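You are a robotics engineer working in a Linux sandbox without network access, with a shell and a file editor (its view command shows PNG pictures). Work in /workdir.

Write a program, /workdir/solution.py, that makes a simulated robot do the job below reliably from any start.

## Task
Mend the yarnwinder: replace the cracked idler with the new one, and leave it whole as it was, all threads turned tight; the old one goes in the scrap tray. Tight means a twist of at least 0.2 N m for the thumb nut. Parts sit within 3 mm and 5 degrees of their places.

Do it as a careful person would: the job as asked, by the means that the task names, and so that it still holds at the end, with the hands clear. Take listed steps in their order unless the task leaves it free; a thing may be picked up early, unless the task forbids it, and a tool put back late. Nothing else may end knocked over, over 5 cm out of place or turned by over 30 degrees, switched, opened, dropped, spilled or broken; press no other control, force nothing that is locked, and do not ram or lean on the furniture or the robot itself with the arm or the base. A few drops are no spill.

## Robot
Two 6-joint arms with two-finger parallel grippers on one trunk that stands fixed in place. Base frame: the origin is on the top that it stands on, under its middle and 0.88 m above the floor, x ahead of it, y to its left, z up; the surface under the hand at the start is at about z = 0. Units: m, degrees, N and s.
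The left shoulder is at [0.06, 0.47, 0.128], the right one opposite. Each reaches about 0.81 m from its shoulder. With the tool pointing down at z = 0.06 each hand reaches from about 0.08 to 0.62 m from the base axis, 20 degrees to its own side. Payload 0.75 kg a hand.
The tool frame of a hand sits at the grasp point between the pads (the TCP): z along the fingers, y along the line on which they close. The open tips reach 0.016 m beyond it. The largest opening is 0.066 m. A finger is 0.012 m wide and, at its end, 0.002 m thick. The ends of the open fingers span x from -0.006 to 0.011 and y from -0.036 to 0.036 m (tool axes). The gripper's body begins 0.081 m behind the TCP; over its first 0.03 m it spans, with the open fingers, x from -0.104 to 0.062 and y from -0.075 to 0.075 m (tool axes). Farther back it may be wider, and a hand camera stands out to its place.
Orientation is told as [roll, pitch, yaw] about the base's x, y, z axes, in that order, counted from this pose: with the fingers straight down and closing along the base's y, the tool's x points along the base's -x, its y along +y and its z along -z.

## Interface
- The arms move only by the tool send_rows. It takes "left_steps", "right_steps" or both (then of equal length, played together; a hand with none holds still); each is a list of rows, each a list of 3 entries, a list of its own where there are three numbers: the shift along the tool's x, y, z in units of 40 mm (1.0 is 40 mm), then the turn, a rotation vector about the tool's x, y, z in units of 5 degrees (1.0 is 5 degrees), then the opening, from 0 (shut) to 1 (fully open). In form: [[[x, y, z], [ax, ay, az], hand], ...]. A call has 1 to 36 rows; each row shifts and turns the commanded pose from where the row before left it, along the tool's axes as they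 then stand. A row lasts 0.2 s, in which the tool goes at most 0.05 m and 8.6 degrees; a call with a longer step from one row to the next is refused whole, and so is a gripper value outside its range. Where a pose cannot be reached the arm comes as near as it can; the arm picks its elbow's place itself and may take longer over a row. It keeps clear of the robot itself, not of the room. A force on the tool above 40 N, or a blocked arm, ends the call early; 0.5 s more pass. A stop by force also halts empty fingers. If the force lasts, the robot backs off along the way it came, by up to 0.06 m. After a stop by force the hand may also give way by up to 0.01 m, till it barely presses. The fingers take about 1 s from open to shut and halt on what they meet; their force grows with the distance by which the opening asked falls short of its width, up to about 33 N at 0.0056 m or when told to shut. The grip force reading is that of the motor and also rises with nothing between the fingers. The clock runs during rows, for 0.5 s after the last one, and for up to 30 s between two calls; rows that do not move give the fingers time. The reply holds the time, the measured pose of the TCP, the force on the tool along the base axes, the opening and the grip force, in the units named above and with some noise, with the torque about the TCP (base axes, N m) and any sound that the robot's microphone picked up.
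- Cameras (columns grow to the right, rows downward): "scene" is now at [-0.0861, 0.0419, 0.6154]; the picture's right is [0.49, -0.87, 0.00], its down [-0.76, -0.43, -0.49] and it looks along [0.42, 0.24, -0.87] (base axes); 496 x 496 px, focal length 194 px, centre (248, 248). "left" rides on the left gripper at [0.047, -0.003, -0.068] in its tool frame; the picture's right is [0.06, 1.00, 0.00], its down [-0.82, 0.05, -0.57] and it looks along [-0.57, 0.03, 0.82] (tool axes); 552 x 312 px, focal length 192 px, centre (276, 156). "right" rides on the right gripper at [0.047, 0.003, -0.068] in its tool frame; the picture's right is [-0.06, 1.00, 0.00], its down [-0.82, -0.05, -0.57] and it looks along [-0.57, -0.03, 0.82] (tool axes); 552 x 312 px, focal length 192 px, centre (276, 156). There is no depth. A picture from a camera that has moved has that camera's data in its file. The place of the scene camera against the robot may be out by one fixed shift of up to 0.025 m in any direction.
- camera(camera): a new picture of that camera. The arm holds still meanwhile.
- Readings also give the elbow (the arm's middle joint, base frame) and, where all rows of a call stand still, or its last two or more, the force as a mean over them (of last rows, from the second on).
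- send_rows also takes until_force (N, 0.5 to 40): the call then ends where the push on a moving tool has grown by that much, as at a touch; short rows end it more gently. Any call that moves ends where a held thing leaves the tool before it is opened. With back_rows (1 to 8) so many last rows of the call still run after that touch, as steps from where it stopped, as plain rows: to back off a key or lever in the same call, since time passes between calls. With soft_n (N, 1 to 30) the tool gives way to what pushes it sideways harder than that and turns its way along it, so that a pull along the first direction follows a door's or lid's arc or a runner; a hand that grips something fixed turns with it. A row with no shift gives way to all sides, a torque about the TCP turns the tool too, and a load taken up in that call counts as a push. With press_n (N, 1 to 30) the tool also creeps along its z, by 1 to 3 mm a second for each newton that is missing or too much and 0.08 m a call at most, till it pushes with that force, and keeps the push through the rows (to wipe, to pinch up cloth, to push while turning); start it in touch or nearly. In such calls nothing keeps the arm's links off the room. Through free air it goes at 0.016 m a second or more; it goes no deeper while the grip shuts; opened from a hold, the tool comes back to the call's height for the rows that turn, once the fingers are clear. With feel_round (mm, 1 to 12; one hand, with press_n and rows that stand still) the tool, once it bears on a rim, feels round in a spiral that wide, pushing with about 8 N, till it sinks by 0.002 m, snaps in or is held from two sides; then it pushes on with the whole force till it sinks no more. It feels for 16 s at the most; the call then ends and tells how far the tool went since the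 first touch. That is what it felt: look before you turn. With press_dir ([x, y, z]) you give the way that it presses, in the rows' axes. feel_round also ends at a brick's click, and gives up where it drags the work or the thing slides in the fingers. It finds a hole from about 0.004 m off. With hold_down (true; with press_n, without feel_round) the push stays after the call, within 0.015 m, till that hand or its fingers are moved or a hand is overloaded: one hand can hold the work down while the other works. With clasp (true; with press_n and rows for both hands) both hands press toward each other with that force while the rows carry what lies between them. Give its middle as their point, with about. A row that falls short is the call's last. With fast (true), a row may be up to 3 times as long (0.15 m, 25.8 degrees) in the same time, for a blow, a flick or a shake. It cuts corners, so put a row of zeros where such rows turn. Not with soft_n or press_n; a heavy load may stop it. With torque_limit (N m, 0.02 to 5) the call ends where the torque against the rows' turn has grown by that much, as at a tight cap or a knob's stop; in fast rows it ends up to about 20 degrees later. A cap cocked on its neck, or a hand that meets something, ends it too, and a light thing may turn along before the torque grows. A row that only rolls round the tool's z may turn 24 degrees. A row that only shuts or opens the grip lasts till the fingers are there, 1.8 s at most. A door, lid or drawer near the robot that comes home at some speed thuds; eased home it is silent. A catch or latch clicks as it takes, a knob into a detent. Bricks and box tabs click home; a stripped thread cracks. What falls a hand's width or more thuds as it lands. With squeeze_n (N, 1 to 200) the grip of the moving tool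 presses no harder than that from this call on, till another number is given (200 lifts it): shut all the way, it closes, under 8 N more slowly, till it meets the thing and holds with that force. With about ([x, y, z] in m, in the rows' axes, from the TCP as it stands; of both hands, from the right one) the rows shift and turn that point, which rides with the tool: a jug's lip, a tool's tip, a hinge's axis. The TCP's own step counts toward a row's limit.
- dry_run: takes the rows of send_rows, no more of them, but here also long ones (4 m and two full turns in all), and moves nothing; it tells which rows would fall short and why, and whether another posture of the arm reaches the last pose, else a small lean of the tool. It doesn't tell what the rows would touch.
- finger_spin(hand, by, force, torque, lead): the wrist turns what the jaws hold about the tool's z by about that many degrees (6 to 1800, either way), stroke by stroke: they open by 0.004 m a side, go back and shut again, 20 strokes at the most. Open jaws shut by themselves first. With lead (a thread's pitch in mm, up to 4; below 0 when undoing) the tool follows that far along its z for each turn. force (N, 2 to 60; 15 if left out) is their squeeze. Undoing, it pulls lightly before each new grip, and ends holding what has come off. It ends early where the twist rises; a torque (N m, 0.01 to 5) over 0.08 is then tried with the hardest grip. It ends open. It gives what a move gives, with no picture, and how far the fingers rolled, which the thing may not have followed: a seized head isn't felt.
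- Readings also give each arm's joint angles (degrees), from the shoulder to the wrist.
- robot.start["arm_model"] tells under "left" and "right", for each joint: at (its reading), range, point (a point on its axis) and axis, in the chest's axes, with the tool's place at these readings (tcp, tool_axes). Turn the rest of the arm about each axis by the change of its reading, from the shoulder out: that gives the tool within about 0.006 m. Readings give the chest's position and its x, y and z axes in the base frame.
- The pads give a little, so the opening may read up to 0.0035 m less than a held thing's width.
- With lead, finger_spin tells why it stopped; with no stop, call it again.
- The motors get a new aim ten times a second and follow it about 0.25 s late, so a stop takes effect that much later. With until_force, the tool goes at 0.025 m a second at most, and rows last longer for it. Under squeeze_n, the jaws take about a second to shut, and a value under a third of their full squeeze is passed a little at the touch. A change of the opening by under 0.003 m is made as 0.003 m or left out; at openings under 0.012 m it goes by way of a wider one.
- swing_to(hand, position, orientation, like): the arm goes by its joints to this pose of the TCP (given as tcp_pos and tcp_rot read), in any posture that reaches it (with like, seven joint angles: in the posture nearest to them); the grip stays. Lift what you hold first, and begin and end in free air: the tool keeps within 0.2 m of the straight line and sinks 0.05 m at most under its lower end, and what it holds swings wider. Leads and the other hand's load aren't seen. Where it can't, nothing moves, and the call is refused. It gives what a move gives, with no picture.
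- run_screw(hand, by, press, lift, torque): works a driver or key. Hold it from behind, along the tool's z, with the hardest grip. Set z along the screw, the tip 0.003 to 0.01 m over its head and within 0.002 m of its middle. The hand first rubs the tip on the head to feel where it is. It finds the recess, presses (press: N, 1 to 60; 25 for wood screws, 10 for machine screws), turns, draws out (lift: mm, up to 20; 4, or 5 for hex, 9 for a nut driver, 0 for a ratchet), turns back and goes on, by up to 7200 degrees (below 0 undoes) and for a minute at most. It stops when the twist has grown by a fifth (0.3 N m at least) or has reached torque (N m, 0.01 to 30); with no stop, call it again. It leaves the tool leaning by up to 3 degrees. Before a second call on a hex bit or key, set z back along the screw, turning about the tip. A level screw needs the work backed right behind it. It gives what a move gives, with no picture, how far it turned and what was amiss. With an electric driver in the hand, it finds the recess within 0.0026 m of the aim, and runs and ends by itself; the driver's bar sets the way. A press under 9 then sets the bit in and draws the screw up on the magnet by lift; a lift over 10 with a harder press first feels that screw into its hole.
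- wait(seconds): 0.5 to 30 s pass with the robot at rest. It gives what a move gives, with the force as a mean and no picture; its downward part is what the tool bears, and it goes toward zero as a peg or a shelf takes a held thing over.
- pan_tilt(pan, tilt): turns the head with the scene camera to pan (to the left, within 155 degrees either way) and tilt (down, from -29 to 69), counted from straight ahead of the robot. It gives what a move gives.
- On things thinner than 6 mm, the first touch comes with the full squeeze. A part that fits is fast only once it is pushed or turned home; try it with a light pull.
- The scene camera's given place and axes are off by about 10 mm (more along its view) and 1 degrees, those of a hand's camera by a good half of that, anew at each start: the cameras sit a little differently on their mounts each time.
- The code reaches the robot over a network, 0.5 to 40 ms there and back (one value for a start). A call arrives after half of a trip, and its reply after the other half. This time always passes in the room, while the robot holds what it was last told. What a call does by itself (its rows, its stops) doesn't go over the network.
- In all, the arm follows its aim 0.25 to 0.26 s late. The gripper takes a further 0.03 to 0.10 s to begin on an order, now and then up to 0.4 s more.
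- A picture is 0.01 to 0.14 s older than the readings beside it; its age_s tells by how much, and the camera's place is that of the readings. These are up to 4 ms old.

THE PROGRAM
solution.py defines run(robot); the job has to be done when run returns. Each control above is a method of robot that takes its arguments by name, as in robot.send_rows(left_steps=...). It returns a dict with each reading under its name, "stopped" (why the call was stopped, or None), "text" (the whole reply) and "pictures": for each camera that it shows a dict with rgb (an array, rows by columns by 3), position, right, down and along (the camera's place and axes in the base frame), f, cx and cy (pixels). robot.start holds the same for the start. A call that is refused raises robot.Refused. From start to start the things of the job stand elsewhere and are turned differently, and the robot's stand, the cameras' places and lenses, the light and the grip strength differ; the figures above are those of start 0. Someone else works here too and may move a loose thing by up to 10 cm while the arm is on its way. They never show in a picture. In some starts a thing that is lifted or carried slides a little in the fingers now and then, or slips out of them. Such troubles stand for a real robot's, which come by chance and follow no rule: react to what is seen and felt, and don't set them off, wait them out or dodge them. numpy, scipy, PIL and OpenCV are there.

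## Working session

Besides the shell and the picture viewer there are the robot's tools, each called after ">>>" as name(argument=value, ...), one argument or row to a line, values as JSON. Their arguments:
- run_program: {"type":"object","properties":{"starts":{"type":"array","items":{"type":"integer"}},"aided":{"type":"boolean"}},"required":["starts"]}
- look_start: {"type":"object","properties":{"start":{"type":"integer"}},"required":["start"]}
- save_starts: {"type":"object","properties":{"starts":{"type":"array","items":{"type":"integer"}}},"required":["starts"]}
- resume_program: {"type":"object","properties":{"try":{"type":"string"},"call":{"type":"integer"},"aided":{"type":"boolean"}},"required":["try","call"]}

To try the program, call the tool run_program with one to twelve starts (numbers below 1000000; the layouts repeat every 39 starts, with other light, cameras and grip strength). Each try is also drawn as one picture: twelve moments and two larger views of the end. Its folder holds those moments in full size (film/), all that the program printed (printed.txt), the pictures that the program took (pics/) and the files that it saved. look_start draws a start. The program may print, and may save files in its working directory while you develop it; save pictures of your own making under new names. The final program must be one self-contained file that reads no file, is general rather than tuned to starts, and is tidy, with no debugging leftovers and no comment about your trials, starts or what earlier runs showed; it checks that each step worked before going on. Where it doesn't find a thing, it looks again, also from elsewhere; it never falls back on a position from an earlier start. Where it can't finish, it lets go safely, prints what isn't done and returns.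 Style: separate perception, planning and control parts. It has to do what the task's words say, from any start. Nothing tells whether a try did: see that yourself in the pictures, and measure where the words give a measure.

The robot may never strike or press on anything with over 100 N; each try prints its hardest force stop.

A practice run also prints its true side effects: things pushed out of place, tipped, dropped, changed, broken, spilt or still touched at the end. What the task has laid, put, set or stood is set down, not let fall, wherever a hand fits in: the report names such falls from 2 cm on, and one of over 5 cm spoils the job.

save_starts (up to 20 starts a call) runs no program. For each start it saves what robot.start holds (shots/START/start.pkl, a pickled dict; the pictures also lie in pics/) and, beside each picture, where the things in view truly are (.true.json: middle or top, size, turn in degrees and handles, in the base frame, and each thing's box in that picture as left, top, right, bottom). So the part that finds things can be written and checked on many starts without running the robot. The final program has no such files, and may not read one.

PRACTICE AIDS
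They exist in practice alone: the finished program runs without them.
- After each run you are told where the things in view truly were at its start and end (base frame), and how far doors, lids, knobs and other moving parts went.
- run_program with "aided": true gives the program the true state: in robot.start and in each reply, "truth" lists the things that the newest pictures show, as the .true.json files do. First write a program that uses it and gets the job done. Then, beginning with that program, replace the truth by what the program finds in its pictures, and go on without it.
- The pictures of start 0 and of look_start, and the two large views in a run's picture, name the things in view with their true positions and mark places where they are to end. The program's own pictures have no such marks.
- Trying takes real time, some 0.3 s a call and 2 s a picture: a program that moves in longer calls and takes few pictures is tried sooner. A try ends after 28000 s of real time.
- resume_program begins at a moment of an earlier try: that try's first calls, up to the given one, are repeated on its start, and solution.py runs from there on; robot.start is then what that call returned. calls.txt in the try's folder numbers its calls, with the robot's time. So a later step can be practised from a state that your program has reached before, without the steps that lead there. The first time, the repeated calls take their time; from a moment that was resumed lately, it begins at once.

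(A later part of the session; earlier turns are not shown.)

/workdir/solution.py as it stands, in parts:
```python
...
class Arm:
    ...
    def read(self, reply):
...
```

```bash
cd /workdir && cat t23.py t24.py && ls runs/058_start537 && ls runs/058_start537/pics | tail -12 && tail -30 runs/058_start537/calls.txt | cut -c1-160
```

```text
import sys,glob,json,cv2,numpy as np; sys.path.insert(0,'dev')
from drive import sheet
np.set_printoptions(precision=1,suppress=True)
# t23 RUN names... : saved pictures of a run without a log
ims=[]
for n in sys.argv[2:]:
    f=f'runs/{sys.argv[1]}/pics/{n}_left';im=np.ascontiguousarray(cv2.imread(f+'.png')[::-1,::-1]);d=json.load(open(f+'.json'))
    a=np.array(d['along']);print(n,np.array(d['position'])*1000,'yaw',round(np.degrees(np.arctan2(a[1],a[0]))))
    cv2.putText(im,n,(5,20),0,.6,(0,255,255),2);ims.append(im)
sheet(ims,2 if len(ims)<7 else 3)
import glob,json,sys,numpy as np
for f in sorted(glob.glob(f'/workdir/runs/{sys.argv[1]}/pics/*_left.json')):
    d=json.load(open(f));a=np.array(d['along']);k=int(f[-13:-10])
    if int(sys.argv[2])<=k<=int(sys.argv[3]): print(k,(np.array(d['position'])*1000).round().astype(int).tolist(),round(np.degrees(np.arctan2(a[1],a[0]))),end=' | ')
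print()
calls.txt
film
film.png
pics
printed.txt
solution.py
552_left.json
552_left.png
556_left.json
556_left.png
558_left.json
558_left.png
564_left.json
564_left.png
567_left.json
567_left.png
568_left.json
568_left.png
488 830.9 s send_rows
489 832.6 s send_rows
490 832.7 s camera
491 833.5 s send_rows
492 834.9 s send_rows
493 834.9 s camera
494 835.8 s send_rows
495 836.6 s send_rows
496 837.3 s send_rows
497 838.1 s send_rows
498 838.8 s send_rows
499 840.5 s send_rows
500 841.9 s send_rows
501 841.9 s camera
502 847.7 s send_rows
503 848.9 s send_rows
504 848.9 s camera
505 850.5 s send_rows
506 850.6 s camera
507 852.8 s send_rows
508 854.2 s send_rows
509 854.9 s send_rows
510 859.8 s send_rows
511 861.2 s send_rows
512 861.2 s camera
513 864.1 s send_rows
514 870.7 s send_rows
515 870.7 s camera
516 871.1 s camera
517 873.5 s send_rows
```

View /workdir/runs/058_start537/film.png

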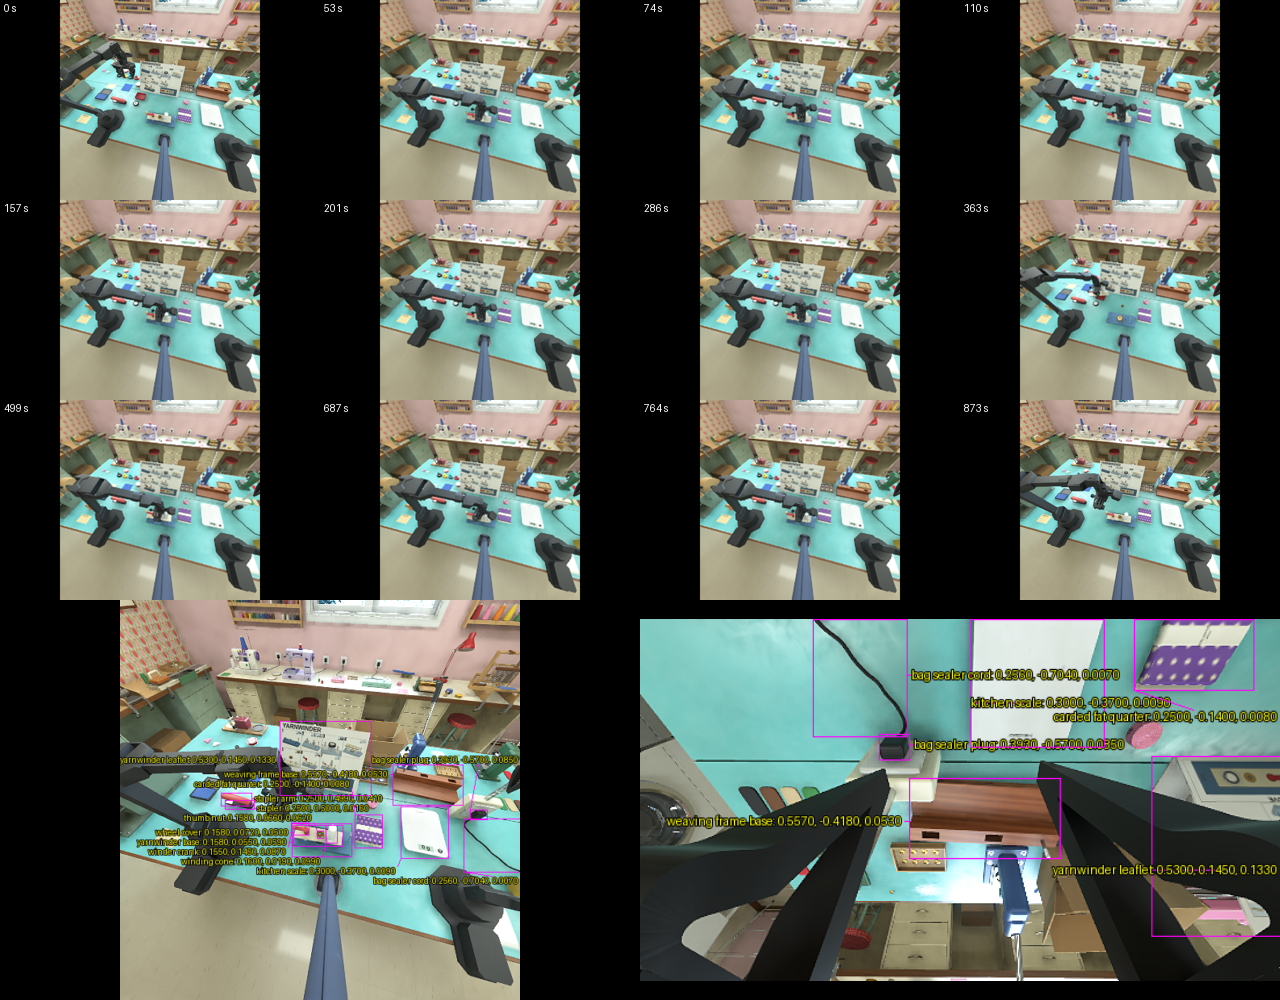

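```bash
cd /workdir && python3 t24.py 058_start537 530 570 && python3 t23.py 058_start537 552 556 558 564 567 568
```

```text
532 [158, 112, 146] -82 | 538 [290, 183, 186] -61 | 541 [291, 184, 112] -62 | 544 [292, 182, 87] -63 | 552 [294, 183, 98] -63 | 556 [314, 311, 161] 4 | 558 [313, 313, 124] 5 | 564 [317, 313, 116] 3 | 567 [156, 220, 237] -81 | 568 [156, 220, 237] -81 | 
552 [294.3 183.   98.4] yaw -63
556 [313.5 311.2 160.8] yaw 4
558 [312.6 313.1 124.4] yaw 5
564 [316.7 313.  115.6] yaw 3
567 [156.2 219.9 237.4] yaw -81
568 [156.2 219.9 237.4] yaw -81
```

View /workdir/v/a.png

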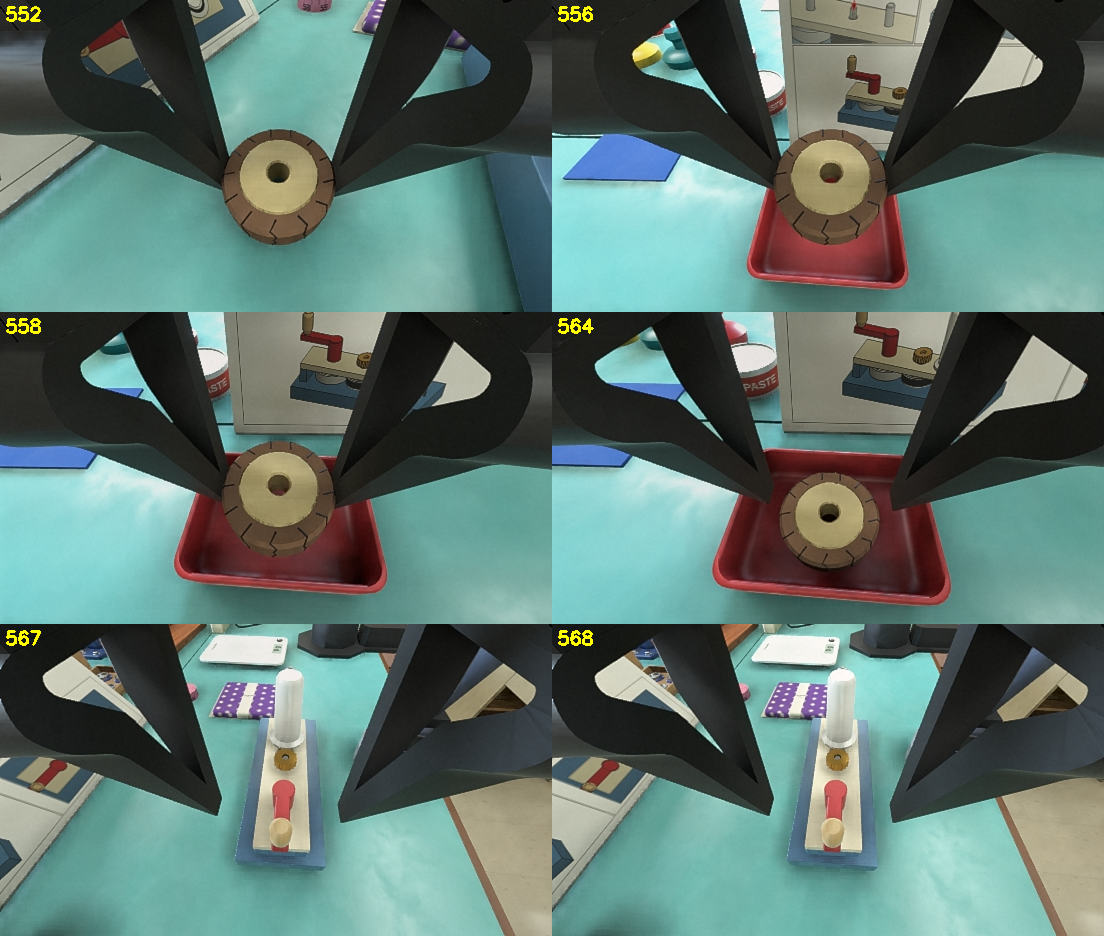

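```bash
cd /workdir && cmp solution.py runs/058_start547/solution.py && echo "identical to tested file"; python3 -c "import ast;ast.parse(open('solution.py').read());print('parses')"; grep -nE "\bopen\(|imwrite|imread|pickle|truth|np\.(save|load)|TODO|debug" solution.py; grep -nE "^(import|from) " solution.py; cat runs/058_start*/printed.txt | sort | uniq -c
```

```text
identical to tested file
parses
9:import contextlib
10:import itertools
11:from collections import namedtuple
13:import cv2
14:import numpy as np
15:from scipy.spatial import ConvexHull
16:from scipy.spatial.transform import Rotation
      3 The nut is tight at a reading of 0.45 N m.
      1 The nut is tight at a reading of 0.46 N m.
      2 The nut is tight at a reading of 0.47 N m.
      2 The nut is tight at a reading of 0.50 N m.
      1 The nut is tight at a reading of 0.52 N m.
      1 The nut is tight at a reading of 0.53 N m.
      1 The nut is tight at a reading of 0.54 N m.
      1 The nut is tight at a reading of 0.56 N m.
     12 The yarnwinder is mended.
```

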